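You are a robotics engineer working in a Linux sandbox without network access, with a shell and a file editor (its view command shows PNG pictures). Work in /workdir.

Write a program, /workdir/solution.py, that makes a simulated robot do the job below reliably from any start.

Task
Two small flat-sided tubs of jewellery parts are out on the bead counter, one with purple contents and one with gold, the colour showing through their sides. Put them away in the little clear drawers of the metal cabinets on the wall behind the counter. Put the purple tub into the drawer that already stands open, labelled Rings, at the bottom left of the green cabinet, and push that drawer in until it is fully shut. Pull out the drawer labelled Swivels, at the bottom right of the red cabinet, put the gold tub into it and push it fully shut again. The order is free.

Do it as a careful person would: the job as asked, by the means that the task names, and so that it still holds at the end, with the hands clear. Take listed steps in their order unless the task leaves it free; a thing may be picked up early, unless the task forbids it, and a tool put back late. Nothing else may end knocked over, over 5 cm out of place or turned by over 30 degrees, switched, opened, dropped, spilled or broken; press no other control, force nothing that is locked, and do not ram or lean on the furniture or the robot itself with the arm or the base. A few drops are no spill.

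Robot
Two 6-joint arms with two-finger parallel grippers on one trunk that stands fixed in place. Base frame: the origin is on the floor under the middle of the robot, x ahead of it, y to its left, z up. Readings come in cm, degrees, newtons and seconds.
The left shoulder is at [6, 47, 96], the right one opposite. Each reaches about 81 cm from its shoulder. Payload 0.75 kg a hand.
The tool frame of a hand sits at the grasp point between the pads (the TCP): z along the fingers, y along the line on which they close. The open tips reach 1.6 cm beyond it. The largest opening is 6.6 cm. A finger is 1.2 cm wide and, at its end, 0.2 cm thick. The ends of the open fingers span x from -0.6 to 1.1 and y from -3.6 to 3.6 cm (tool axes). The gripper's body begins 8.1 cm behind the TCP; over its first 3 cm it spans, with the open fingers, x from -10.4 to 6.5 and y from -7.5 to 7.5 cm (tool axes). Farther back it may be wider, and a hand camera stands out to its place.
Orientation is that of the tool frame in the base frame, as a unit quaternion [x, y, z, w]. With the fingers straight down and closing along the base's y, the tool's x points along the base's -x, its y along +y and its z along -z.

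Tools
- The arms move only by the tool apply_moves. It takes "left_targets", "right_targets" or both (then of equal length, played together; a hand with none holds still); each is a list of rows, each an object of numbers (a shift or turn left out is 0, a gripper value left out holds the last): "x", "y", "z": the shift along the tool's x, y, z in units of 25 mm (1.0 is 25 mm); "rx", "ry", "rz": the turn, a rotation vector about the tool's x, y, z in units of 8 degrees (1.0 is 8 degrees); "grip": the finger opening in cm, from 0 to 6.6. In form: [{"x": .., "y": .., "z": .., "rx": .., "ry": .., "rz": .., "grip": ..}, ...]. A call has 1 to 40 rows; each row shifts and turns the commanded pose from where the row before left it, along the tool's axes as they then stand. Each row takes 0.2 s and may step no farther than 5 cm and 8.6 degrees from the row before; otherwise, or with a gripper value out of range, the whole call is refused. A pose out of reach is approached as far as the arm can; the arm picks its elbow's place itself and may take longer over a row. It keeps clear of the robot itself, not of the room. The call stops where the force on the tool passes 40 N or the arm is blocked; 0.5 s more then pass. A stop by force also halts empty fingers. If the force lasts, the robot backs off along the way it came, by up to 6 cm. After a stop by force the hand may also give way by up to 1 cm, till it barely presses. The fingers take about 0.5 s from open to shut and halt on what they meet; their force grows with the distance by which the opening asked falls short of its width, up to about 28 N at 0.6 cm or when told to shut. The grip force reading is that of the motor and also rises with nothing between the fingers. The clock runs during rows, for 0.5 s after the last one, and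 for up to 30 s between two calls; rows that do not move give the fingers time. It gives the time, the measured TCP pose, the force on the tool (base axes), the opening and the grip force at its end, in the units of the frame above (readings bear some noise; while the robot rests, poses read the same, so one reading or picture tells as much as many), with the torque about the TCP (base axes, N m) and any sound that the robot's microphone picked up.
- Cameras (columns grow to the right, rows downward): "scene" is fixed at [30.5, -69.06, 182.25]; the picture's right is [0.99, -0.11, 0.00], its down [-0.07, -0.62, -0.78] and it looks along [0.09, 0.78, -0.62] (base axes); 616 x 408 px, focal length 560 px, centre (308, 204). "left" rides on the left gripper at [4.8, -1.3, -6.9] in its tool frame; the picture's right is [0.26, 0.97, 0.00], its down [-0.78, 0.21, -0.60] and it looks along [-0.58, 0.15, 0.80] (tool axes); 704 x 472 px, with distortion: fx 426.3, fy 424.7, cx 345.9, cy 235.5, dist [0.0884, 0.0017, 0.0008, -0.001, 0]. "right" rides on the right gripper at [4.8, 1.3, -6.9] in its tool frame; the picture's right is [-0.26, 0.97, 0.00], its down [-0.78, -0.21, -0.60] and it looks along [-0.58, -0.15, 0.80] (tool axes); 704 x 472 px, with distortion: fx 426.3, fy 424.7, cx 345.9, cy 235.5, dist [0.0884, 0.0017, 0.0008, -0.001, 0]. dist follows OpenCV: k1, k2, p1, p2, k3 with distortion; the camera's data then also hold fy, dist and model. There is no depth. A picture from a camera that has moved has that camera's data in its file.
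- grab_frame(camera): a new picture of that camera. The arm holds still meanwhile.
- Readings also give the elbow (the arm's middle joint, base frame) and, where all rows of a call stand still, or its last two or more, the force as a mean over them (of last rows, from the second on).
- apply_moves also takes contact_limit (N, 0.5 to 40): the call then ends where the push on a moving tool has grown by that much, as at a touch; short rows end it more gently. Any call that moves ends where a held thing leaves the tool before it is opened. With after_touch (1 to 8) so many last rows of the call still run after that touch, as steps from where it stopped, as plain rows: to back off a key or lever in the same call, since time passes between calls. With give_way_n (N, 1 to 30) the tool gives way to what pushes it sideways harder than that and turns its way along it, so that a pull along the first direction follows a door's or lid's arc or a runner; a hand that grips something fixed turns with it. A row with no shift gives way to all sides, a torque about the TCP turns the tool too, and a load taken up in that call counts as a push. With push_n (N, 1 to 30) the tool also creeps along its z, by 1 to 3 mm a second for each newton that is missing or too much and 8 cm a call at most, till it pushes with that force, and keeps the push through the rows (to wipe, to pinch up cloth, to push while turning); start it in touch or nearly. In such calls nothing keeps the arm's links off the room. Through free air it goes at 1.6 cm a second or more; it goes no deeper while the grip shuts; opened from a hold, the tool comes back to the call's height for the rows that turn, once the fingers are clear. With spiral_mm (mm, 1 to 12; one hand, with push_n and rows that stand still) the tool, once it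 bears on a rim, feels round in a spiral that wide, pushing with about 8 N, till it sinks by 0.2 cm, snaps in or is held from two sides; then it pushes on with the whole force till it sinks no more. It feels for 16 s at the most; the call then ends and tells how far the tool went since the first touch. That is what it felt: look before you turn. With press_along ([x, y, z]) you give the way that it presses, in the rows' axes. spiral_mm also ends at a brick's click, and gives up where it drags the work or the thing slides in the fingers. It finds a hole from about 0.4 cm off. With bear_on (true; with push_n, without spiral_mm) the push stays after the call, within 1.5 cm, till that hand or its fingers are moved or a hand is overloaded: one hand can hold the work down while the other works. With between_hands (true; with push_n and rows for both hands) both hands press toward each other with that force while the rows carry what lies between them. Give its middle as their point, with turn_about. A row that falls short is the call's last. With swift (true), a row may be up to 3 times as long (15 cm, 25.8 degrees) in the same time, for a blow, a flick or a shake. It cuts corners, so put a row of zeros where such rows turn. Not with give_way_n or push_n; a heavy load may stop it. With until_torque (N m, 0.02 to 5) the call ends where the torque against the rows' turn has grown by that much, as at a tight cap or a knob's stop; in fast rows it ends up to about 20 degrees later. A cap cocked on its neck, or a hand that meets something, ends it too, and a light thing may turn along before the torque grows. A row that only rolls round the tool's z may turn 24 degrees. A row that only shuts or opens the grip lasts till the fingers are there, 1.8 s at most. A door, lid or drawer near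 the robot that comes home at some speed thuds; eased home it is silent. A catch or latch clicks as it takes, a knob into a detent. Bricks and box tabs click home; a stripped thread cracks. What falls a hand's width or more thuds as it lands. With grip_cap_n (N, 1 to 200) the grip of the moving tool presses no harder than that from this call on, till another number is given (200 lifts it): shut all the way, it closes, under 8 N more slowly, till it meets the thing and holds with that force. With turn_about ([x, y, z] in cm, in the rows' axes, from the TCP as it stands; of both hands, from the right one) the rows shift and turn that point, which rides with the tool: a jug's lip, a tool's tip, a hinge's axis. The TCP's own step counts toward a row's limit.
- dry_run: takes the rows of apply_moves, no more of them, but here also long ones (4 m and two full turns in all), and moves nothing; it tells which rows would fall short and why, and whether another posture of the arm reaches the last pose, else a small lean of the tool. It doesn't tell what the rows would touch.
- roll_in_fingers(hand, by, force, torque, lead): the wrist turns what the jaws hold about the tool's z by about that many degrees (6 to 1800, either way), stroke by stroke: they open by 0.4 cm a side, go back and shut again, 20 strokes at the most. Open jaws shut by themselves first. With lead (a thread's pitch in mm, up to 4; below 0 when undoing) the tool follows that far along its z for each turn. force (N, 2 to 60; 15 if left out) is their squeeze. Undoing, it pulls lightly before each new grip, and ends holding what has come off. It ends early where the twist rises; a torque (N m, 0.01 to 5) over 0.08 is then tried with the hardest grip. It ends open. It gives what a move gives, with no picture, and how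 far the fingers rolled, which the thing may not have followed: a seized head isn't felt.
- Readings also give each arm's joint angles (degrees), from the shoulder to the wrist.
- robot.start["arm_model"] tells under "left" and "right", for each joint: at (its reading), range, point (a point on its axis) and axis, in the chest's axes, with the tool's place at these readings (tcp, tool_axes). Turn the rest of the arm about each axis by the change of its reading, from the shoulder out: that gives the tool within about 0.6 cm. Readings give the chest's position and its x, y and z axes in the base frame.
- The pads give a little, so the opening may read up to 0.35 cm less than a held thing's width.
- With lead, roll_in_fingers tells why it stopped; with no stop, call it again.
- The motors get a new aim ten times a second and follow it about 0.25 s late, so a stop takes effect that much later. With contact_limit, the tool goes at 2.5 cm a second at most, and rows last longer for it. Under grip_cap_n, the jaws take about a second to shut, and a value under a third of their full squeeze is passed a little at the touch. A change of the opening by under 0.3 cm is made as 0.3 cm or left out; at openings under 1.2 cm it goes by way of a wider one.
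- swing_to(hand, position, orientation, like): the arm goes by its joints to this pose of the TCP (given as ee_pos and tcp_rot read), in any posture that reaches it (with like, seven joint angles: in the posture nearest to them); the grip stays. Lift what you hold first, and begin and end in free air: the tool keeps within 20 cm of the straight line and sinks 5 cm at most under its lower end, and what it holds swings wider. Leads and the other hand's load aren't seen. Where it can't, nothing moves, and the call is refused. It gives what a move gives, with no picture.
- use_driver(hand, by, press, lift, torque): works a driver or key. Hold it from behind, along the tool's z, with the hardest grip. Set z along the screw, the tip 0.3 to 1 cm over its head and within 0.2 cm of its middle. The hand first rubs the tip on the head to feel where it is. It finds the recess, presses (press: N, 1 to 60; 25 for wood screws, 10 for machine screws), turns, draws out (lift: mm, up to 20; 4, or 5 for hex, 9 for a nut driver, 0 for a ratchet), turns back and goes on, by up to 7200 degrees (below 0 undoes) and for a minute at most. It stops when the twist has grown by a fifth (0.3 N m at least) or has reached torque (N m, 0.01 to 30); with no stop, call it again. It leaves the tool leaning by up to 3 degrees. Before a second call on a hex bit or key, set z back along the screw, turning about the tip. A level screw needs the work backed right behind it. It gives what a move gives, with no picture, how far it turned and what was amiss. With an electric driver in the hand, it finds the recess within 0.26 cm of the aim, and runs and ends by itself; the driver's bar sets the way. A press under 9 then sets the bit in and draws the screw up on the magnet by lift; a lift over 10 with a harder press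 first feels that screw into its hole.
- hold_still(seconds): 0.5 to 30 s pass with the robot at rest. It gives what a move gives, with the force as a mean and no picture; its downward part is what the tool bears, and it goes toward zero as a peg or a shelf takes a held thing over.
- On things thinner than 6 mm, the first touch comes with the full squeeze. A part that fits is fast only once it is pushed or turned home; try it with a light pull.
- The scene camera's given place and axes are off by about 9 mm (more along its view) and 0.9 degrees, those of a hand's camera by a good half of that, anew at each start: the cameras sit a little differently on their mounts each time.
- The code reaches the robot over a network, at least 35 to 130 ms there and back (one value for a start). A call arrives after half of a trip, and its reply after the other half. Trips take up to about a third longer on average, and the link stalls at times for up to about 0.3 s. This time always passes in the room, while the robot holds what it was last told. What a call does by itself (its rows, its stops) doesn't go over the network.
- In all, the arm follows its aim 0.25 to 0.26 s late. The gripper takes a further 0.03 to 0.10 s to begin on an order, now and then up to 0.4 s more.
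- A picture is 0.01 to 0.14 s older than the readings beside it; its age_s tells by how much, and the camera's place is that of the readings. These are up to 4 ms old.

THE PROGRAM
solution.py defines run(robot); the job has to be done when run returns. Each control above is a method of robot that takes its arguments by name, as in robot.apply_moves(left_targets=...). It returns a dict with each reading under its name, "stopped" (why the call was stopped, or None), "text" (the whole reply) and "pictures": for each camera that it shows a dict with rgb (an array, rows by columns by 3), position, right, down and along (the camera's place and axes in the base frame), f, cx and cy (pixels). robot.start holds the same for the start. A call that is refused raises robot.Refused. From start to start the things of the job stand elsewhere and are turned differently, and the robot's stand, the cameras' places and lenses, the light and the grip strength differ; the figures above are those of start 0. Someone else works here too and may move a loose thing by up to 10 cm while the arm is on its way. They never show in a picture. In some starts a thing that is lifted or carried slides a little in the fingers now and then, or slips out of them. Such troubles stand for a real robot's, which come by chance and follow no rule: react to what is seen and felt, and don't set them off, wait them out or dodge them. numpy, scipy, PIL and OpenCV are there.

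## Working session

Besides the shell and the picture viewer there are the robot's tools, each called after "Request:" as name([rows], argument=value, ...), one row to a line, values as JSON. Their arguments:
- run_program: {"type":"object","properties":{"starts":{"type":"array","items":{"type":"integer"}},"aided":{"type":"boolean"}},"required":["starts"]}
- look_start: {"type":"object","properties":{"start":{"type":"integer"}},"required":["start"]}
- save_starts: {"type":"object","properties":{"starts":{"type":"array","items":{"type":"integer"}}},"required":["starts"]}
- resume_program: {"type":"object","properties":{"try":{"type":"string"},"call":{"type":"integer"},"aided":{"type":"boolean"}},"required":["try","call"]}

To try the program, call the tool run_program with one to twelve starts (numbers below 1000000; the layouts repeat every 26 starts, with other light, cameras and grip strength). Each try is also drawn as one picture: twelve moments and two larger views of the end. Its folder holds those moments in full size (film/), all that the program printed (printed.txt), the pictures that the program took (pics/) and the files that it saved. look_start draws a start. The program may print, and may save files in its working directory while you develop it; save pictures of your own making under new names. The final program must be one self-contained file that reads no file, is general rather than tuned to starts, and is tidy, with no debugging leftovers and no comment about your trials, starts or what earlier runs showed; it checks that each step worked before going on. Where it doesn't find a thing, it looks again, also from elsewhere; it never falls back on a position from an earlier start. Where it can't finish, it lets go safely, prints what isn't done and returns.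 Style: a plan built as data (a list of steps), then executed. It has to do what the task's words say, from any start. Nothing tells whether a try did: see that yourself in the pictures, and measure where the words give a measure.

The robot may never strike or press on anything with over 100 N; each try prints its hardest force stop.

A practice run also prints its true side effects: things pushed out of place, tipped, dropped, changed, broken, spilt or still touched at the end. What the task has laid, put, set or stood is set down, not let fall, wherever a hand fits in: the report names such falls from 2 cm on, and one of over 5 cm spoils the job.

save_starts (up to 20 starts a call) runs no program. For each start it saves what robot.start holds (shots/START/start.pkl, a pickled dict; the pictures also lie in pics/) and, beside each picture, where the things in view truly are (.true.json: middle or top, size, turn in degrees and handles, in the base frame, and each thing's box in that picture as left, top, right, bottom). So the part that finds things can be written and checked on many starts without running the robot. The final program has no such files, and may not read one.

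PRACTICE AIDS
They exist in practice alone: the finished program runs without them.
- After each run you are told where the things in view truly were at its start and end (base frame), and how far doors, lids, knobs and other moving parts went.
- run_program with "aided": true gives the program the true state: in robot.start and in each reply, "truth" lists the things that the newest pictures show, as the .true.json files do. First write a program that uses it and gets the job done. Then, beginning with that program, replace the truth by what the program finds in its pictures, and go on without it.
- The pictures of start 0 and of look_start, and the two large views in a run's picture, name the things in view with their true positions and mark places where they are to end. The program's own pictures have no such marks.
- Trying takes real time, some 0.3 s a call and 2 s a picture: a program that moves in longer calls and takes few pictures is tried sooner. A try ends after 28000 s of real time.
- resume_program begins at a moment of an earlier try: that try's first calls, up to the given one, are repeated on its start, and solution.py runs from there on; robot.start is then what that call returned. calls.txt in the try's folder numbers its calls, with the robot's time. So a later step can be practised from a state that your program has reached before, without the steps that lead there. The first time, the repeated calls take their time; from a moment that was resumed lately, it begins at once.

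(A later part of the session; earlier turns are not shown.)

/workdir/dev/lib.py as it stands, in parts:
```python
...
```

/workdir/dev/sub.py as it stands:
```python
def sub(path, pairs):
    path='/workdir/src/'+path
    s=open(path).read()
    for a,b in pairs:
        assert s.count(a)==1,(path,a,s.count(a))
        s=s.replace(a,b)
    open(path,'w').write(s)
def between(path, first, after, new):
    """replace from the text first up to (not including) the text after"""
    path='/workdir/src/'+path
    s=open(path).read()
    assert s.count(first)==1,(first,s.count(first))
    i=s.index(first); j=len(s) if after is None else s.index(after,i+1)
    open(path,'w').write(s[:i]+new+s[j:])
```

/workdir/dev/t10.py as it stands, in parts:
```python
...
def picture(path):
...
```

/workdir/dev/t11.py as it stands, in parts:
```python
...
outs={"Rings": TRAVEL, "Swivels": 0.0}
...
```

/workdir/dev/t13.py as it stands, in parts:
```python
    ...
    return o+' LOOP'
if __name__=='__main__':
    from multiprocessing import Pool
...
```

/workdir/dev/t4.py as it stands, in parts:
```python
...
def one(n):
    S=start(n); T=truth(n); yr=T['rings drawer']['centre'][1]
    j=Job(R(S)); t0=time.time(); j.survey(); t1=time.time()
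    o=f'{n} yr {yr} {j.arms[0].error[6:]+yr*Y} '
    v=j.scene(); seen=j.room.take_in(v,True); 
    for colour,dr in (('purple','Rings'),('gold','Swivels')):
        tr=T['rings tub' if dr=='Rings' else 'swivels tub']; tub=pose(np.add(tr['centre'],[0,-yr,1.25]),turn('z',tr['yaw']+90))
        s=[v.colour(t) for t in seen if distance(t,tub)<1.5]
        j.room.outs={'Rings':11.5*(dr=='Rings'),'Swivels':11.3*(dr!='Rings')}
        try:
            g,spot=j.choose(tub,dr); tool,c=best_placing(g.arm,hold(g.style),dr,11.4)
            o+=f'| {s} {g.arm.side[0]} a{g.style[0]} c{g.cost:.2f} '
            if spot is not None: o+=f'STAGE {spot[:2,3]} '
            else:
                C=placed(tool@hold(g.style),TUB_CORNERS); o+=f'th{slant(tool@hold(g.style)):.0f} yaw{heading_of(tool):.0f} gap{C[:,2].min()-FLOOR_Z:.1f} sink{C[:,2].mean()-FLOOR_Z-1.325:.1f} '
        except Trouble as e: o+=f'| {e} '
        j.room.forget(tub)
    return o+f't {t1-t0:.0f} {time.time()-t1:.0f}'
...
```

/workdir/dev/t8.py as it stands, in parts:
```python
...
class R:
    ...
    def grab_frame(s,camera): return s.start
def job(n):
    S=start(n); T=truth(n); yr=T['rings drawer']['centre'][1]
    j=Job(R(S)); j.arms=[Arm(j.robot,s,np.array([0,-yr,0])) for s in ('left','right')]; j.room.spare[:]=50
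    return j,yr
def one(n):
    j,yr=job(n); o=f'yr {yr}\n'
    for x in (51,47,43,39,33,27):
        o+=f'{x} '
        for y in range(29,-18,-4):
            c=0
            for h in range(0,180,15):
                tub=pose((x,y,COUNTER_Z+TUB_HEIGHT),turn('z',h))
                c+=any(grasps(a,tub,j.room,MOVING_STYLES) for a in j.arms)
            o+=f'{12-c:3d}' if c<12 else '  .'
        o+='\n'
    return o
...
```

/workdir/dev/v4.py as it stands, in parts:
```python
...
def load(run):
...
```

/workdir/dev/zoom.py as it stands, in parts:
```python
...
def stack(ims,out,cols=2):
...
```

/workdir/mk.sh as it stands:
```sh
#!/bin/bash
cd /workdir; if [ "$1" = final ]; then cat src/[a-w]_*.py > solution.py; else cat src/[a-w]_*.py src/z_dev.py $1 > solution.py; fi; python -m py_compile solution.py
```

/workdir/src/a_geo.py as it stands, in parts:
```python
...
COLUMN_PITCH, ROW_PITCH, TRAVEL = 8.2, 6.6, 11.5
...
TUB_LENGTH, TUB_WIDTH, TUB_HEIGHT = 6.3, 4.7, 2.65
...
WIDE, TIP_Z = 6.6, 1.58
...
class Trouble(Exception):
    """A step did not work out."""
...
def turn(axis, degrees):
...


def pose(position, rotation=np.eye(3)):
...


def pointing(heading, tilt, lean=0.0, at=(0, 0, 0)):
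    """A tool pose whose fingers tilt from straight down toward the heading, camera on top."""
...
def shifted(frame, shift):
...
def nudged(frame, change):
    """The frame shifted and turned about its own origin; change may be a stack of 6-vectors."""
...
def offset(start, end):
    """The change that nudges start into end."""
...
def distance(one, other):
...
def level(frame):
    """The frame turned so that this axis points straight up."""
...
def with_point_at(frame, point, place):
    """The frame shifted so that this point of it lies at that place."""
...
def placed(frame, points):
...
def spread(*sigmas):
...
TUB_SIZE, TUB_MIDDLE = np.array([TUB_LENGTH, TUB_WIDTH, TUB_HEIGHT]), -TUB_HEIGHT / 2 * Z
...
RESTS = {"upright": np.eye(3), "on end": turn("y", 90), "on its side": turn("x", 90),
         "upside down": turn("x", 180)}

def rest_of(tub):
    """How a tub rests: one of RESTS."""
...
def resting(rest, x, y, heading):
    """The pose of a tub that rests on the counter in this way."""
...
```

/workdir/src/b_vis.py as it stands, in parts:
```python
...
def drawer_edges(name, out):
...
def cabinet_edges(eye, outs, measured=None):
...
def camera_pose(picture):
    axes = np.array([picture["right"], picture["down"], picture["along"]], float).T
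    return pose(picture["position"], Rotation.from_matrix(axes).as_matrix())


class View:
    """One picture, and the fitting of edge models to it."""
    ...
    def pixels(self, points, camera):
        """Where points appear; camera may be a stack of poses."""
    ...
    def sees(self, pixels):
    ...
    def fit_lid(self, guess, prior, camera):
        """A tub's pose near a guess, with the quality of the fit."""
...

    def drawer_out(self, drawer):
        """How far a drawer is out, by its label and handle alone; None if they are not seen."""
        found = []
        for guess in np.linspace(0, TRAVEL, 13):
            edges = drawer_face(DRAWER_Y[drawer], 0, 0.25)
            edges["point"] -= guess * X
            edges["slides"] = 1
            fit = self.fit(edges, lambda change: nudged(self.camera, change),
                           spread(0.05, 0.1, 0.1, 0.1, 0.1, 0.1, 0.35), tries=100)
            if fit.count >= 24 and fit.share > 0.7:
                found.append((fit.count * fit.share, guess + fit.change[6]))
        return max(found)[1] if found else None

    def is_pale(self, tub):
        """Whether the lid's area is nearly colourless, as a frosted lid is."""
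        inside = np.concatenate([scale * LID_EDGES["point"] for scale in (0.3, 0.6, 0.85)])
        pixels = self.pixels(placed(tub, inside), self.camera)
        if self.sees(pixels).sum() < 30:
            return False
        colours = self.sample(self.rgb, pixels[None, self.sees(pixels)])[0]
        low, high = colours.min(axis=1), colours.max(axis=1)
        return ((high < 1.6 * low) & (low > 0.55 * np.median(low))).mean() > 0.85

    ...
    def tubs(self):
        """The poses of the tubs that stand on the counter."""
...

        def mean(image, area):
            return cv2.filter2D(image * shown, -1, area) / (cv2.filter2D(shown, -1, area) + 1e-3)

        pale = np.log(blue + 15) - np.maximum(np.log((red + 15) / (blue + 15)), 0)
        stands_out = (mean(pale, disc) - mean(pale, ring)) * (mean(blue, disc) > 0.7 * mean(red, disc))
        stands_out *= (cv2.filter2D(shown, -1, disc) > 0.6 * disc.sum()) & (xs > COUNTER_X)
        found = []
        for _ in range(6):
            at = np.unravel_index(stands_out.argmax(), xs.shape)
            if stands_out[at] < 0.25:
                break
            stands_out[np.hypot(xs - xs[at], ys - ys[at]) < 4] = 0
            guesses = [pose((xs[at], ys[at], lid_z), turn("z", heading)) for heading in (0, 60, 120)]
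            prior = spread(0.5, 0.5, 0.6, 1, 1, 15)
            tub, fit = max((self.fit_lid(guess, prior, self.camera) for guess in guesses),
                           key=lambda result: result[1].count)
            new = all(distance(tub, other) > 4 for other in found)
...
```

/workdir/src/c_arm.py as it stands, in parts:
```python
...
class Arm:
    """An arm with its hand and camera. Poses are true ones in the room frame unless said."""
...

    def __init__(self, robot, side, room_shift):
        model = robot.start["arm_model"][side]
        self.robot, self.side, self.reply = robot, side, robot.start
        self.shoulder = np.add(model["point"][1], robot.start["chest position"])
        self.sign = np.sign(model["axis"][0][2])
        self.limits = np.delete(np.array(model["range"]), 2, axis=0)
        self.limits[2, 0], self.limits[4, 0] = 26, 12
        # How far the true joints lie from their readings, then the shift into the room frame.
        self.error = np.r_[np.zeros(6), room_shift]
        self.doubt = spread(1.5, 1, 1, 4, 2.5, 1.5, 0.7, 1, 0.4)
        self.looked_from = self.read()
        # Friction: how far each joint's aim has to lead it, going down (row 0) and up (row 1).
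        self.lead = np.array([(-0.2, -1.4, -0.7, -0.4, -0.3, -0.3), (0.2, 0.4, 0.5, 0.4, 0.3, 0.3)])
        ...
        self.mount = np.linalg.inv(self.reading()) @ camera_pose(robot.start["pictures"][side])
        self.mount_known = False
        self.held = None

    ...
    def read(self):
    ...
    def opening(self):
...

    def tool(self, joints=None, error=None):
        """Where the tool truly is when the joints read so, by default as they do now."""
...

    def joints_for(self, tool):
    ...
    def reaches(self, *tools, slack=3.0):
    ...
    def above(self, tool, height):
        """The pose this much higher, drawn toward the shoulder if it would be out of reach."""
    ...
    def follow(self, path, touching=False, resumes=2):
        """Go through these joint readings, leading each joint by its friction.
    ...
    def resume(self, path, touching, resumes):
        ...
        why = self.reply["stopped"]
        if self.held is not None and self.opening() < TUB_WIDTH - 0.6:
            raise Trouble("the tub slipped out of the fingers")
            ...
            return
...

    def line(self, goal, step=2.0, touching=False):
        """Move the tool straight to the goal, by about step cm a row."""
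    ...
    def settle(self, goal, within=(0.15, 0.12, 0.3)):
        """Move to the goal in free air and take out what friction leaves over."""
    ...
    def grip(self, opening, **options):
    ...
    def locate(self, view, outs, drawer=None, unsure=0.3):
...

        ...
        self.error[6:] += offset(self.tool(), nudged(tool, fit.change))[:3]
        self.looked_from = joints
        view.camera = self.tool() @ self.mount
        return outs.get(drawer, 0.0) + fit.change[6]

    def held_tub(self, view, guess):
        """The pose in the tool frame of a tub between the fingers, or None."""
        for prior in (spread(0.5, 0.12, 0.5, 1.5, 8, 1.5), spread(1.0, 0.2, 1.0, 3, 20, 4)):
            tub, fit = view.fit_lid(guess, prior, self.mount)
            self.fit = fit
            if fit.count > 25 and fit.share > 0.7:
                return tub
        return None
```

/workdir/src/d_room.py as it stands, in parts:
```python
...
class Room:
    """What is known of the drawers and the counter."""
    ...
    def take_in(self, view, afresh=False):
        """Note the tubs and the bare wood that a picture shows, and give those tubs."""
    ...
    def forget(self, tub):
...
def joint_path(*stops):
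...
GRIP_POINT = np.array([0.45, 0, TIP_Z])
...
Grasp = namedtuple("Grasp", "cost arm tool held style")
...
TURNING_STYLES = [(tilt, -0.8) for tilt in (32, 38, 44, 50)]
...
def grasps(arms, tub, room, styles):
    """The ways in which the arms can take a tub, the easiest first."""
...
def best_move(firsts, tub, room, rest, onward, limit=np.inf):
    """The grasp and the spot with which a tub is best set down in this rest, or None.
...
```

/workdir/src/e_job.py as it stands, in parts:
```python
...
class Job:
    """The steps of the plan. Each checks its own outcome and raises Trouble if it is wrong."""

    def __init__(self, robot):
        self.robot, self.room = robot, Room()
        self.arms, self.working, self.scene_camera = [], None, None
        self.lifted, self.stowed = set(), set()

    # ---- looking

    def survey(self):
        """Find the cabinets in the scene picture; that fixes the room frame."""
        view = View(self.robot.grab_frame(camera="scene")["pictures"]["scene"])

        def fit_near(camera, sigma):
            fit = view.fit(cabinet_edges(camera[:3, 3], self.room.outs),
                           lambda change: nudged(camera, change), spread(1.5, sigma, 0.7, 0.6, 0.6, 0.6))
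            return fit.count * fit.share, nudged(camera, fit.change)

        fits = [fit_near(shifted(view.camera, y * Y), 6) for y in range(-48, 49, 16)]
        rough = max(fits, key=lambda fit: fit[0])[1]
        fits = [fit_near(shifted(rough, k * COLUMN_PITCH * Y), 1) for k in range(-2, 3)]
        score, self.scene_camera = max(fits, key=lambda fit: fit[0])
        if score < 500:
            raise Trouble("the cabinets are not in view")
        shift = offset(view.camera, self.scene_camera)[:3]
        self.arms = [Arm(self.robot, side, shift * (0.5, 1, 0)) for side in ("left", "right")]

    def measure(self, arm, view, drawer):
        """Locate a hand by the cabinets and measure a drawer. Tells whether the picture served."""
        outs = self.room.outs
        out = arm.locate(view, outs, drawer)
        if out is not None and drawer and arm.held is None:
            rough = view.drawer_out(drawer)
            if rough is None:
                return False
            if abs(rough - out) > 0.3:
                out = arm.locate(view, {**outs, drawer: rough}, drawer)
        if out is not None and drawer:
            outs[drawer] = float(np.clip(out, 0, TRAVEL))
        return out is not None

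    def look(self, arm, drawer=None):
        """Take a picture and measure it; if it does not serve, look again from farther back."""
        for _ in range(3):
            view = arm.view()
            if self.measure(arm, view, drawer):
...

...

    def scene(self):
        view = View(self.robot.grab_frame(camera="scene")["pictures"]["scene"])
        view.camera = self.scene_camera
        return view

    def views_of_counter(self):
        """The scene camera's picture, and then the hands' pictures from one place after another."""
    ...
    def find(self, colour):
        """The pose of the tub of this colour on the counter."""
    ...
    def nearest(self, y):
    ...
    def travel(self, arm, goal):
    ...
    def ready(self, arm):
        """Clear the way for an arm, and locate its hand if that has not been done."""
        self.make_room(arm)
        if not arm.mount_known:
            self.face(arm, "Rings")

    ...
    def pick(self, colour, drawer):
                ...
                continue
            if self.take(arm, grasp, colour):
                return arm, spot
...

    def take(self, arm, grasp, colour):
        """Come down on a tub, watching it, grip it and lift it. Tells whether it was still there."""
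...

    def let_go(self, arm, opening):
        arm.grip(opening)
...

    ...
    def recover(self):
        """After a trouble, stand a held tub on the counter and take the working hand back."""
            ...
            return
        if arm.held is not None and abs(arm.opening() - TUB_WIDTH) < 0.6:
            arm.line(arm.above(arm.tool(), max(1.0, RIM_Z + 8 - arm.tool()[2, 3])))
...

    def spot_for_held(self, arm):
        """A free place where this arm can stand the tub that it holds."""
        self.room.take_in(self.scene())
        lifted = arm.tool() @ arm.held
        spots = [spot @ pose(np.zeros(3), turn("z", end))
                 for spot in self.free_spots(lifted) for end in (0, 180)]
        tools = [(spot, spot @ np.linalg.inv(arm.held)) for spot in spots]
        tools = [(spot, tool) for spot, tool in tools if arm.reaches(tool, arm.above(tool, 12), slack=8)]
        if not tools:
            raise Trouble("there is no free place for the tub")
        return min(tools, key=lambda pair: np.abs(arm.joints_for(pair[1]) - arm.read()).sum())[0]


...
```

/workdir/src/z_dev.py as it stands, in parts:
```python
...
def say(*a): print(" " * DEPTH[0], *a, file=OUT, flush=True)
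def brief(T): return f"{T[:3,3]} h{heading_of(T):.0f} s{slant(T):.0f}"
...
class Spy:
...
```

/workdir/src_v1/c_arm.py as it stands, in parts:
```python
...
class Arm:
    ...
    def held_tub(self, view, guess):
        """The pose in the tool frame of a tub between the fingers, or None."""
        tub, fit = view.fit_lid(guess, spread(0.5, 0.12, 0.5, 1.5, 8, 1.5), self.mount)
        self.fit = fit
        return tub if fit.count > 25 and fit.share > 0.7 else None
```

```bash
cd /workdir/dev; python - <<'EOF'
from sub import *
sub('b_vis.py',[('''    def drawer_out(self, drawer):''','''    def room_camera(self, outs, aim):
        """The camera's pose in the room frame, wherever along the wall it is, or None.

        The drawer columns all look alike, so it is the open drawer that tells which is which.
        aim is how far the camera's given axes may be off.
        """
        def fit(edges, camera, prior, tries):
            found = self.fit(edges, lambda change: nudged(camera, change), prior, tries=tries)
            return found, nudged(camera, found.change)

        def cabinets(camera, along):
            prior = spread(1.5, along, 0.7, aim, aim, aim)
            found, camera = fit(cabinet_edges(camera[:3, 3], outs), camera, prior, 1500)
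            return found.count * found.share, camera

        def columns(camera):
            for k in range(-3, 4):
                score, other = cabinets(shifted(camera, k * COLUMN_PITCH * Y), 1)
                prior = spread(0.2, 0.2, 0.2, 0.05, 0.05, 0.05)
                found, _ = fit(drawer_edges("Rings", outs["Rings"]), other, prior, 50)
                if found.share > 0.48 and found.count > 50 and score > 150:
                    yield score * found.share, other

        def best(results):
            return max(results, key=lambda result: result[0], default=(0, None))[1]

        rough = best(cabinets(shifted(self.camera, y * Y), 6) for y in range(-48, 49, 16))
        camera = best(columns(rough))
        return None if camera is None else best(cabinets(guess, 1) for guess in (
            shifted(camera, rise * Z) for rise in (-1, 0, 1)))

    def drawer_out(self, drawer):'''),
('''    def drawer_out(self, drawer):
        """How far a drawer is out, by its label and handle alone; None if they are not seen."""''','''    def drawer_out(self, drawer):
        """How far a drawer is out, by its label and handle alone; None if they are not seen."""''')])
sub('c_arm.py',[('def __init__(self, robot, side, room_shift):','def __init__(self, robot, side):'),
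('np.r_[np.zeros(6), room_shift]','np.zeros(9)'),
('''        self.mount_known = False
''','''        self.mount_known = self.located = False
'''),
('''        self.looked_from = joints
''','''        self.looked_from, self.located = joints, True
'''),
('''    def tool(self, joints=None''','''    def grips(self, held):
        """Whether the fingers stand as they do on a tub that has this pose in the tool frame."""
        return abs(self.opening() - TUB_SIZE[np.abs(held[1, :3]).argmax()]) < 0.5

    def tool(self, joints=None'''),
('self.opening() < TUB_WIDTH - 0.6:','not self.grips(self.held):'),
('''        for prior in (spread(0.5, 0.12, 0.5, 1.5, 8, 1.5), spread(1.0, 0.2, 1.0, 3, 20, 4)):
            tub, fit = view.fit_lid(guess, prior, self.mount)
            self.fit = fit
            if fit.count > 25 and fit.share > 0.7:
                return tub
        return None
''','''        tub, fit = view.fit_lid(guess, spread(0.5, 0.12, 0.5, 1.5, 8, 1.5), self.mount)
        if fit.share < 0.85:
            slid = view.fit_lid(guess, spread(1.0, 0.2, 1.0, 3, 20, 4), self.mount)
            tub, fit = max((tub, fit), slid, key=lambda result: result[1].count * result[1].share)
        self.fit = fit
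        return tub if fit.count > 25 and fit.share > 0.7 else None
''')])
between('e_job.py','    def __init__(self, robot):','    def measure(','''    def __init__(self, robot):
        self.robot, self.room = robot, Room()
        self.arms = [Arm(robot, side) for side in ("left", "right")]
        self.working = self.scene_camera = None
        self.lifted, self.stowed = set(), set()

    # ---- looking

    def scene(self):
        view = View(self.robot.grab_frame(camera="scene")["pictures"]["scene"])
        if self.scene_camera is not None:
            view.camera = self.scene_camera
        return view

    def survey(self):
        """Find the cabinets, in the scene picture or else with a hand; that fixes the room frame."""
        scene = self.scene()
        self.scene_camera = scene.room_camera(self.room.outs, aim=0.6)
        if self.scene_camera is not None:
            shift = offset(scene.camera, self.scene_camera)[:3] * (0.5, 1, 0)
        else:
            shift = self.survey_by_hand()
            self.scene_camera = shifted(scene.camera, shift)
        for arm in self.arms:
            arm.error[6:] = shift

    def survey_by_hand(self):
        for y, arm in itertools.product((25, 12), self.arms):
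            side, start = np.sign(arm.shoulder[1]), arm.read()
            lookout = arm.joints_for(pointing(-side * 15, 70, at=(44, side * y, 124)))
            arm.follow(joint_path(start, lookout))
            view = arm.view()
            camera = view.room_camera(self.room.outs, aim=2.0)
            arm.follow(joint_path(lookout, start))
            if camera is not None:
                return offset(view.camera, camera)[:3] * Y
        raise Trouble("the cabinets are not in view")

''')
sub('e_job.py',[('''    def scene(self):
        view = View(self.robot.grab_frame(camera="scene")["pictures"]["scene"])
        view.camera = self.scene_camera
        return view

''',''),('if not arm.mount_known:','if not arm.located:')])
between('e_job.py','    def take(self','    def let_go(','''    def take(self, grasp, colour):
        """Come down on a tub, watching it, grip it and lift it. Tells whether it was still there."""
        arm, tool = grasp.arm, grasp.tool
        for _ in range(4):
            arm.settle(shifted(tool, 3.5 * Z), within=(0.2, 0.2, 0.5))
            tub = arm.view().tub_near(tool @ grasp.held)
            if tub is None:
                arm.line(arm.above(tool, 12))
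                return False
            change = offset(tool @ grasp.held, tub)
            tool = tub @ np.linalg.inv(grasp.held)
            if np.abs(change[:3]).max() < 0.5 and abs(change[5]) < 4:
                break
        arm.line(shifted(tool, 0.6 * Z), step=0.8)
        arm.settle(tool, within=(0.2, 0.2, 0.2))
        arm.grip(0)
        self.lifted.add(colour)
        if not arm.grips(grasp.held):
            raise Trouble(f"the fingers closed to {arm.opening():.1f} cm, not on the {colour} tub")
        arm.held = np.linalg.inv(arm.tool()) @ tub
        self.room.forget(tub)
        arm.line(shifted(tool, 4 * Z), step=1.0)
        arm.line(arm.above(tool, 12))
        if rest_of(tub) == "upright":
            view = arm.view()
            self.check_hold(arm, view)
            if view.colour(arm.tool() @ arm.held) not in (colour, None):
                raise Trouble(f"the tub in the hand is not the {colour} one")
        return True

    def check_hold(self, arm, view):
        """Measure how the tub lies in the fingers now."""
        held = arm.held_tub(view, arm.held) if arm.grips(arm.held) else None
        if held is None:
            raise Trouble("the tub is not in the fingers as it should be")
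        arm.held = held

    def set_down(self, arm, spot):
        """Stand the held tub on the counter at this pose, and let go."""
        self.travel(arm, arm.above(spot @ np.linalg.inv(arm.held), 12))
        arm.line(shifted(spot @ np.linalg.inv(arm.held), 4 * Z))
        if (np.linalg.inv(arm.held) @ arm.mount)[2, 3] > 4:
            held = arm.held_tub(arm.view(), arm.held)
            arm.held = arm.held if held is None else held
        tool = spot @ np.linalg.inv(arm.held)
        arm.line(shifted(tool, 1.0 * Z), step=1.0)
        arm.line(shifted(tool, -0.5 * Z), step=0.4, touching=True)
        self.let_go(arm, WIDE)
        arm.line(shifted(tool, 4 * Z), step=1.0)
        arm.line(arm.above(tool, 12))

''')
sub('e_job.py',[('self.take(arm, grasp, colour)','self.take(grasp, colour)'),
('''        for _ in range(3):
            arm, spot = self.pick''','''        for _ in range(6):
            arm, spot = self.pick'''),
('and abs(arm.opening() - TUB_WIDTH) < 0.6:','and arm.grips(arm.held):'),
])
between('e_job.py','    def spot_for_held(','TRIES =','''    def spot_for_held(self, arm):
        """A free place where this arm can set down the tub that it holds, upright if it can."""
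        self.room.take_in(self.scene())
        grasp = Grasp(0, arm, arm.tool(), arm.held, None)
        for rest in RESTS:
            move = best_move([grasp], grasp.tool @ arm.held, self.room, rest, lambda spot: 0)
            if move is not None:
                return move[1]
        raise Trouble("there is no free place for the tub")


''')
sub('b_vis.py',[('''    def is_pale(self, tub):''','''    def tub_near(self, guess):
        """The pose of a tub that rests on the counter close to a guess, or None."""
        tub, fit = self.fit_lid(guess, spread(0.8, 0.8, 0.4, 1, 1, 5), self.camera)
        return level(tub) if fit.count >= 45 and fit.share > 0.75 and distance(tub, guess) < 2.5 else None

    def is_pale(self, tub):''')])
EOF
sed -i "s/j.arms=\[Arm(j.robot,s,np.array(\[0,-yr,0\])) for s in ('left','right')\]; /[a.error.__setitem__(7,-yr) for a in j.arms]; /; s/any(grasps(a,tub,j.room,MOVING_STYLES) for a in j.arms)/bool(grasps(j.arms,tub,j.room,MOVING_STYLES))/" t8.py
cat > collect.py <<'EOF'

# ---- data collection on tipped tubs
DATA = []
_near = View.tub_near
def run(robot):
    spy = Spy(robot); job = Job(spy); job.survey(); room = job.room
    seed = int(abs(robot.start["pictures"]["scene"]["position"][0]) * 100); rng = np.random.default_rng(seed)
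    TR = {}
    g0 = spy.grab_frame
    def grab(**k):
        g = g0(**k)
        for t in g["truth"]: TR[t["name"]] = t
        return g
    spy.grab_frame = grab
    def truly(tub, name):
        t = TR[name]; c = np.array(t["centre"]) - spy.yr * Y
        return with_point_at(tub, TUB_MIDDLE, np.r_[c[:2], placed(tub, TUB_MIDDLE)[2]])
    state = {}
    def keep(view, kind):
        DATA.append(dict(pic=dict(view.picture, rgb=cv2.imencode(".png", np.asarray(view.picture["rgb"]))[1]), camera=view.camera, free=np.packbits(view.free), kind=kind,
                         tub=truly(state["tub"], state["name"]), truth=dict(TR[state["name"]]), colour=state["colour"], yr=spy.yr, others=dict(TR)))
    def near(view, guess):
        keep(view, "near")
        return _near(view, guess) if rest_of(guess) == "upright" else guess
    View.tub_near = near
    try:
        for arm in job.arms: job.ready(arm)
        for colour, name in (("purple", "rings tub"), ("gold", "swivels tub")):
            tub = job.find(colour); state.update(name=name, colour=colour, tub=tub)
            for rest in SEQ[colour]:
                firsts = grasps(job.arms, tub, room, TURNING_STYLES)
                if rest == "upright": firsts = [g for g in firsts if g.held[2, 2] < -0.6]
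                noise = lambda spot: rng.uniform(0, 0.3)
                on = lambda spot: noise(spot) + (0 if rest != "on end" else min([g.cost for g in grasps(job.arms, spot, room, TURNING_STYLES) if abs(g.held[2, 2]) > 0.6 and (g.held[2, 2] < 0) == (state["next"] == "upright")], default=np.inf))
                s = SEQ[colour]; state["k"] = state.get("k", -1) + 1; state["next"] = (s + ["upright"])[state["k"] + 1]
                move = best_move(firsts, tub, room, rest, on)
                if move is None: say("no move", rest); break
                grasp, spot = move; arm = grasp.arm
                job.ready(arm); arm.grip(WIDE); job.travel(arm, arm.above(grasp.tool, 12)); keep(arm.view(), "hover")
                if not job.take(grasp, colour): say("lost"); break
                job.set_down(arm, spot); state["tub"] = tub = spot
                for k in range(2):
                    x, y = np.clip(tub[:2, 3] + rng.uniform(-9, 9, 2), (33, -12), (48, 24)); a = job.nearest(y); job.ready(a)
                    heading = np.degrees(np.arctan2(y - a.shoulder[1] - a.error[7], x)) / 2
                    goal = a.above(pointing(heading, 38, at=(x, y, 100)), 14)
                    if a.reaches(goal): job.travel(a, goal); v = a.view(); keep(v, "search"); room.take_in(v)
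                keep(job.scene(), "scene")
                say("STATE", rest, brief(tub), "truly", TR[name]["centre"], spy.yr, TR[name]["yaw"], TR[name]["tilt"], TR[name]["foot_top_z"])
                state["tub"] = tub = truly(tub, name)
            state.pop("k"); room.tubs.append(tub)
    finally:
        pickle.dump(DATA, open("data.pkl", "wb"))
SEQ = {"purple": ["on end", "upside down", "on end", "upright"], "gold": ["on end", "upside down", "on end", "upright"]}
EOF
cd ..; ./mk.sh dev/collect.py
```

```text
(no output)
```

Request:
run_program(starts=[12], aided=true)

```text
start 12: the program crashed; ended at 232 s after 99 calls; force stops 0; side effects: none; picture: runs/014_start12/film.png
truly, at the start (base frame, cm): rings tub middle [28.7, -1.2, 87.4], turned -22.0 degrees; rings compartment top [59.6, -2.8, 98.8], turned -90.0 degrees; rings drawer middle [61.4, -2.8, 100.4], slid to 11.5 (shut 0.0, open 11.5); swivels drawer middle [72.9, 11.2, 100.4], slid to 0.0 (shut 0.0, open 11.5); swivels tub middle [35.3, 15.1, 87.4], turned -130.0 degrees; kettle lid middle [41.1, -33.5, 107.5], turned to -0.0 degrees (shut 0.0, open 82.0); kettle middle [41.0, -36.3, 97.4], turned -90.0 degrees; kettle switch middle [31.3, -38.7, 89.8], turned to 0.0 degrees (shut 0.0, open 14.0); sequin bowl middle [47.1, 53.0, 88.8], turned 0.0 degrees; spare jar cap middle [38.0, 71.0, 94.1], turned -90.0 degrees; kettle base middle [41.0, -33.2, 87.1], turned -90.0 degrees; sequin spoon middle [45.1, 39.0, 86.7], turned 0.0 degrees; portion cup middle [45.1, 29.0, 89.3], turned 0.0 degrees; spare jar middle [38.0, 71.0, 90.2], turned -90.0 degrees; lockets tub middle [70.1, 44.0, 113.5], turned -88.0 degrees; seals tub middle [70.1, -43.8, 113.5], turned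 -87.0 degrees
truly, at the end (base frame, cm): rings tub middle [33.5, 8.1, 88.3], turned -115.0 degrees; rings compartment top [59.6, -2.8, 98.8], turned -90.0 degrees; rings drawer middle [61.4, -2.8, 100.4], slid to 11.5 (shut 0.0, open 11.5); swivels drawer middle [72.9, 11.2, 100.4], slid to 0.0 (shut 0.0, open 11.5); swivels tub middle [35.3, 15.1, 87.4], turned -130.0 degrees; swivels compartment top [71.1, 11.2, 98.8], turned -90.0 degrees; kettle lid middle [41.1, -33.5, 107.5], turned to -0.0 degrees (shut 0.0, open 82.0); portion cup middle [45.1, 20.0, 89.3], turned 0.0 degrees; kettle middle [41.0, -36.3, 97.4], turned -90.0 degrees; kettle switch middle [31.3, -38.7, 89.8], turned to 0.0 degrees (shut 0.0, open 14.0); portion cup middle [45.1, 29.0, 89.3], turned 0.0 degrees; kettle base middle [41.0, -33.2, 87.1], turned -90.0 degrees; fins tub middle [70.1, -43.8, 126.7], turned -92.0 degrees; seals tub middle [70.1, -43.8, 113.5], turned -87.0 degrees; berries tub middle [70.1, -35.6, 120.1], turned -87.0 degrees; plugs tub middle [70.1, -43.8, 133.3], turned -90.0 degrees
truly, parts that move: rings drawer slides from 0 (shut) to 115 (open) mm: 115 at the start, 115 to 115 on the way, 115 at the end; swivels drawer slides from 0 (shut) to 115 (open) mm: 0 at the start, 0 to 0 on the way, 0 at the end; kettle lid turns from 0 (shut) to 82 (open) degrees: -0 at the start, -0 to -0 on the way, -0 at the end; kettle switch turns from 0 (shut) to 14 (open) degrees: 0 at the start, 0 to 0 on the way, 0 at the end; snow drawer slides from 0 (shut) to 115 (open) mm: -0 at the start, -0 to -0 on the way, -0 at the end; wax drawer slides from 0 (shut) to 115 (open) mm: 0 at the start, 0 to 0 on the way, 0 at the end; crowns drawer slides from 0 (shut) to 115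 (open) mm: 0 at the start, 0 to 0 on the way, 0 at the end; suns drawer slides from 0 (shut) to 115 (open) mm: 0 at the start, 0 to 0 on the way, 0 at the end
Traceback (most recent call last):
  File "solution.py", line 1534, in run
    if not job.take(grasp, colour): say("lost"); break
           ~~~~~~~~^^^^^^^^^^^^^^^
  File "solution.py", line 1433, in g
    try: r = f(self, *a, **k)
             ~^^^^^^^^^^^^^^^
  File "solution.py", line 1230, in take
    arm.line(arm.above(tool, 12))
    ~~~~~~~~^^^^^^^^^^^^^^^^^^^^^
  File "solution.py", line 1433, in g
    try: r = f(self, *a, **k)
             ~^^^^^^^^^^^^^^^
  File "solution.py", line 718, in line
    self.follow(path, touching)
    ~~~~~~~~~~~^^^^^^^^^^^^^^^^
  File "solution.py", line 691, in follow
    return self.resume(path, touching, resumes)
           ~~~~~~~~~~~^^^^^^^^^^^^^^^^^^^^^^^^^
  File "solution.py", line 702, in resume
    raise Trouble("the tub slipped out of the fingers")
<run_path>.Trouble: the tub slipped out of the fingers
```

```bash
cd /workdir; cut -c1-190 runs/014_start12/dev.txt; tail -5 runs/014_start12/calls.txt
```

```text
 > survey
     TRUE rings tub [28.7  1.6 87.4] yaw -22.0 tilt 0
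     TRUE rings drawer 11.5
     TRUE swivels drawer 0.0
     TRUE swivels tub [35.3 17.9 87.4] yaw -130.0 tilt 0
 #0 t23 locate Rings 11.48 n401 0.70 corr [-0.16  0.53 -0.7  -3.13  1.86 -0.29]
 #1 t36 locate Rings 11.47 n469 0.72 corr [-0.44  1.9   0.81 -0.16 -3.28  0.37]
 > find purple
  #2 scene tubs [35.19 18.02 88.34] h134 s0 gold
  #3 left tubs [28.62  1.82 88.61] h68 s0 None [35.37 18.01 88.73] h139 s0 None
  #4 scene tubs [35.29 17.87 88.47] h138 s0 gold [28.52  1.17 88.94] h68 s0 purple
 > take purple
  #6 lid n76 0.97 change [-0.36  0.07 -0.35 -0.54  0.04 -1.6 ] at [28.16  1.24 88.59] h67 s1
  grip 0 -> 4.61 22.5N moved [ 0.06 -0.   -0.06]
     TRUE rings tub [28.4  1.3 99.8] yaw -22.0 tilt 0
  #7 held n37 0.95 change [ 0.1   0.04 -0.02 -0.04  0.4  -0.13] op 4.61
 > set_down left
     TRUE rings tub [30.6  0.  93.7] yaw 122.0 tilt 93
  #8 held n24 0.60 change [-0.24 -0.02 -0.07  0.09 -2.64  0.16] op 4.61
  touch miss [ 0.16  0.02 -0.55  0.59 -0.39 -0.16] F [9.5, -7.8, 11.6] tip [29.65 -0.13 91.47] tub [30.97  0.61 89.2 ] h57 s91 low 86.04
    TRUE rings tub [29.9  0.  89.1] yaw 122.0 tilt 90
 #9 right tubs [35.37 17.63 88.88] h-40 s0 gold
 #10 left tubs
 STATE on end [31.15  0.66 89.15] h147 s90 truly [29.9, -2.8, 89.1] -2.8 122.0 90 [86.0, 92.3]
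 > take purple
  grip 0 -> 4.61 22.9N moved [-0.01  0.02 -0.02]
 > set_down right
  touch miss [-0.27 -0.15 -0.62 -0.34 -0.16  0.54] F [0.5, -1.9, 9.7] tip [31.15  6.74 88.05] tub [30.28  8.19 86.14] h-61 s180 low 86.12
    TRUE rings tub [30.2  8.3 87.4] yaw 30.0 tilt 180
 #13 left tubs [35.34 18.09 88.65] h-40 s0 None
 #14 left tubs [35.34 18.03 88.54] h139 s0 None
 STATE upside down [30.  8. 86.] h-60 s180 truly [30.2, 5.5, 87.4] -2.8 30.0 180 [86.0, 88.7]
 > take purple
  settle miss [-0.04  0.12  0.34  0.72  0.82 -0.48]
  grip 0 -> 4.61 22.7N moved [ 0.02 -0.   -0.1 ]
 > set_down right
  touch miss [-0.21 -0.05 -0.46 -0.76  0.78  0.35] F [-0.2, -0.4, 4.9] tip [30.22  4.11 91.16] tub [29.11  4.77 89.1 ] h-136 s90 low 85.91
    TRUE rings tub [30.2  4.1 89.1] yaw -121.0 tilt 90
 #17 left tubs [35.33 18.1  88.59] h-41 s0 None
 #18 left tubs [35.33 18.12 88.69] h139 s0 None
 STATE on end [28.85  4.66 89.15] h-93 s90 truly [30.2, 1.3, 89.1] -2.8 -121.0 90 [86.0, 92.3]
 > take purple
  settle miss [ 0.    0.15 -0.38  0.46 -0.02  0.12]
  grip 0 -> 4.61 23.0N moved [-0.04  0.02  0.01]
  STOP stopped in row 5 (left hand): the held thing left the tool; the commanded pose is now the measured one [0.4, -0.2, -0.1] [0.3, -1.4, 2.4]
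  !  the tub slipped out of the fingers
95 225.4 s apply_moves
96 226.3 s apply_moves
97 227.9 s apply_moves
98 229.5 s apply_moves
99 231.8 s apply_moves
```

```bash
cd /workdir/dev; cat > d1.py <<'EOF'
from lib import *
def data(pattern):
    D=[]
    for f in sorted(glob.glob(f'/workdir/runs/{pattern}/data.pkl')):
        for i,e in enumerate(pickle.load(open(f,'rb'))):
            e['pic']['rgb']=cv2.imdecode(e['pic']['rgb'],1); e['id']=f.split('/')[-2]+f':{i}'; D.append(e)
    return D
def view_of(e):
    v=View(e['pic']); v.camera=e['camera']; v.free=np.unpackbits(e['free'])[:v.free.size].reshape(v.free.shape); return v
def crop(e,im=None,size=210,text=''):
    v=view_of(e); P=placed(e['tub'],TUB_MIDDLE); p=v.pixels(P[None],v.camera)[0]
    if not v.sees(p[None])[0]: return None
    r=e['pic']['f']*6/np.linalg.norm(v.camera[:3,3]-P)
    c=np.array(Image.fromarray(e['pic']['rgb'] if im is None else im).crop((p[0]-r,p[1]-r,p[0]+r,p[1]+r)).resize((size,size),Image.BICUBIC))
    cv2.putText(c,f"{e['id'].split('start')[1]} {e['kind'][:2]} {rest_of(e['tub'])} {text}",(2,12),0,.4,(0,0,255),1,cv2.LINE_AA)
    return Image.fromarray(c)
if __name__=='__main__':
    ims=[crop(e) for e in data(sys.argv[1]) if rest_of(e['tub'])!='upright']
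    ims=[i for i in ims if i is not None]; k=int(sys.argv[2]) if len(sys.argv)>2 else 1
    stack(ims[::k][:30],'m.png',6)
EOF
python d1.py '014*'
```

```text
(no output)
```

View /workdir/pics/m.png

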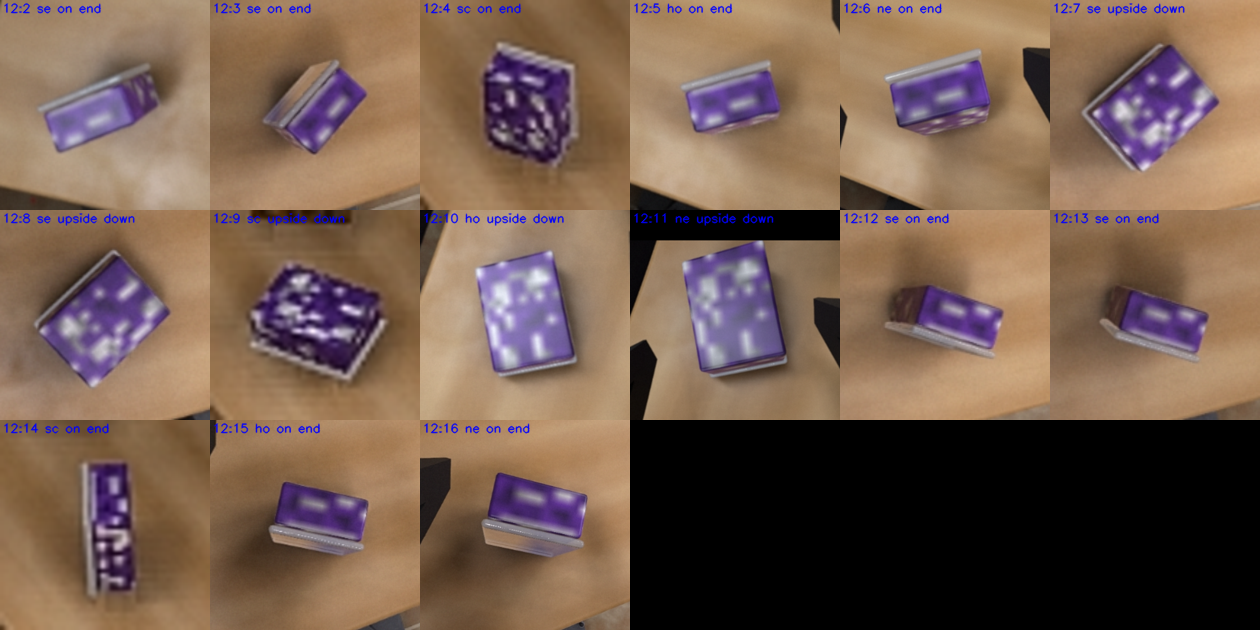

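```bash
cd /workdir/dev; python - <<'EOF'
s=open('collect.py').read()
i=s.index('    try:\n        for arm in job.arms')
s=s[:i]+'''    def pictures(name, rest):
        tub = state["tub"]
        for k in range(3):
            x, y = np.clip(tub[:2, 3] + rng.uniform(-10, 10, 2), (33, -12), (48, 24)); a = job.nearest(y); job.ready(a)
            heading = np.degrees(np.arctan2(y - a.shoulder[1] - a.error[7], x)) / 2
            goal = a.above(pointing(heading, 38, at=(x, y, 100)), 14)
            if a.reaches(goal): job.travel(a, goal); v = a.view(); keep(v, "search")
        keep(job.scene(), "scene")
        say("STATE", rest, brief(tub), "truly", TR[name]["centre"], spy.yr, TR[name]["yaw"], TR[name]["tilt"], TR[name]["foot_top_z"])
    try:
        tubs = {c: job.find(c) for c in ("gold", "purple")}
        for colour, name in (("gold", "swivels tub"), ("purple", "rings tub")):
            tub = tubs[colour]; state.update(name=name, colour=colour, tub=tub)
            seq = SEQ[colour]
            try:
                for rest, then in zip(seq, seq[1:] + [None]):
                    def options(tub, rest):
                        THIN[0] = rest == "on its side"
                        found = grasps(job.arms, tub, room, TURNING_STYLES); THIN[0] = False
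                        return [g for g in found if rest != "upside down" or g.held[2, 2] > 0.5]
                    on = lambda spot: rng.uniform(0, 0.3) + (0 if then is None else min([g.cost for g in options(spot, then)], default=np.inf))
                    move = best_move(options(tub, rest), tub, room, rest, on)
                    if move is None: say("no move", rest); break
                    grasp, spot = move; arm = grasp.arm
                    job.ready(arm); arm.grip(WIDE); job.travel(arm, arm.above(grasp.tool, 12)); keep(arm.view(), "hover")
                    if not job.take(grasp, colour): say("lost"); break
                    job.set_down(arm, spot); state["tub"] = spot
                    pictures(name, rest)
                    state["tub"] = tub = truly(spot, name)
                room.tubs.append(tub)
            except Trouble as e:
                say("TROUBLE", e); job.recover(); job.rest(); job.scene(); t = TR[name]; h = t["foot_top_z"][1] - 86
                rest = "on end" if h > 5.5 else "on its side" if h > 4 else "upright" if t["tilt"] < 90 else "upside down"
                state["tub"] = resting(rest, t["centre"][0], t["centre"][1] - spy.yr, t["yaw"] + 90); n = len(DATA)
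                pictures(name, "FELL " + rest); room.tubs.append(state["tub"])
                for e in DATA[n:]: e["fell"] = True
    finally:
        pickle.dump(DATA, open("data.pkl", "wb"))
THIN = [False]
_hold = hold
def hold(style, up=Z, heading=0):
    if not THIN[0]: return _hold(style, up, heading)
    along = np.cross(Z, up)
    top = pose(TUB_MIDDLE + up * TUB_SIZE / 2, np.array([along, Z, up]).T @ turn("z", heading))
    return np.linalg.inv(top @ with_point_at(pointing(0, style[0]), GRIP_POINT, -1.1 * X - Z))
SEQ = {"gold": ["on end", "on its side", "on end", "upside down"], "purple": ["on end", "on its side"]}
'''
open('collect.py','w').write(s)
EOF
cd ..; ./mk.sh dev/collect.py
```

```text
(no output)
```

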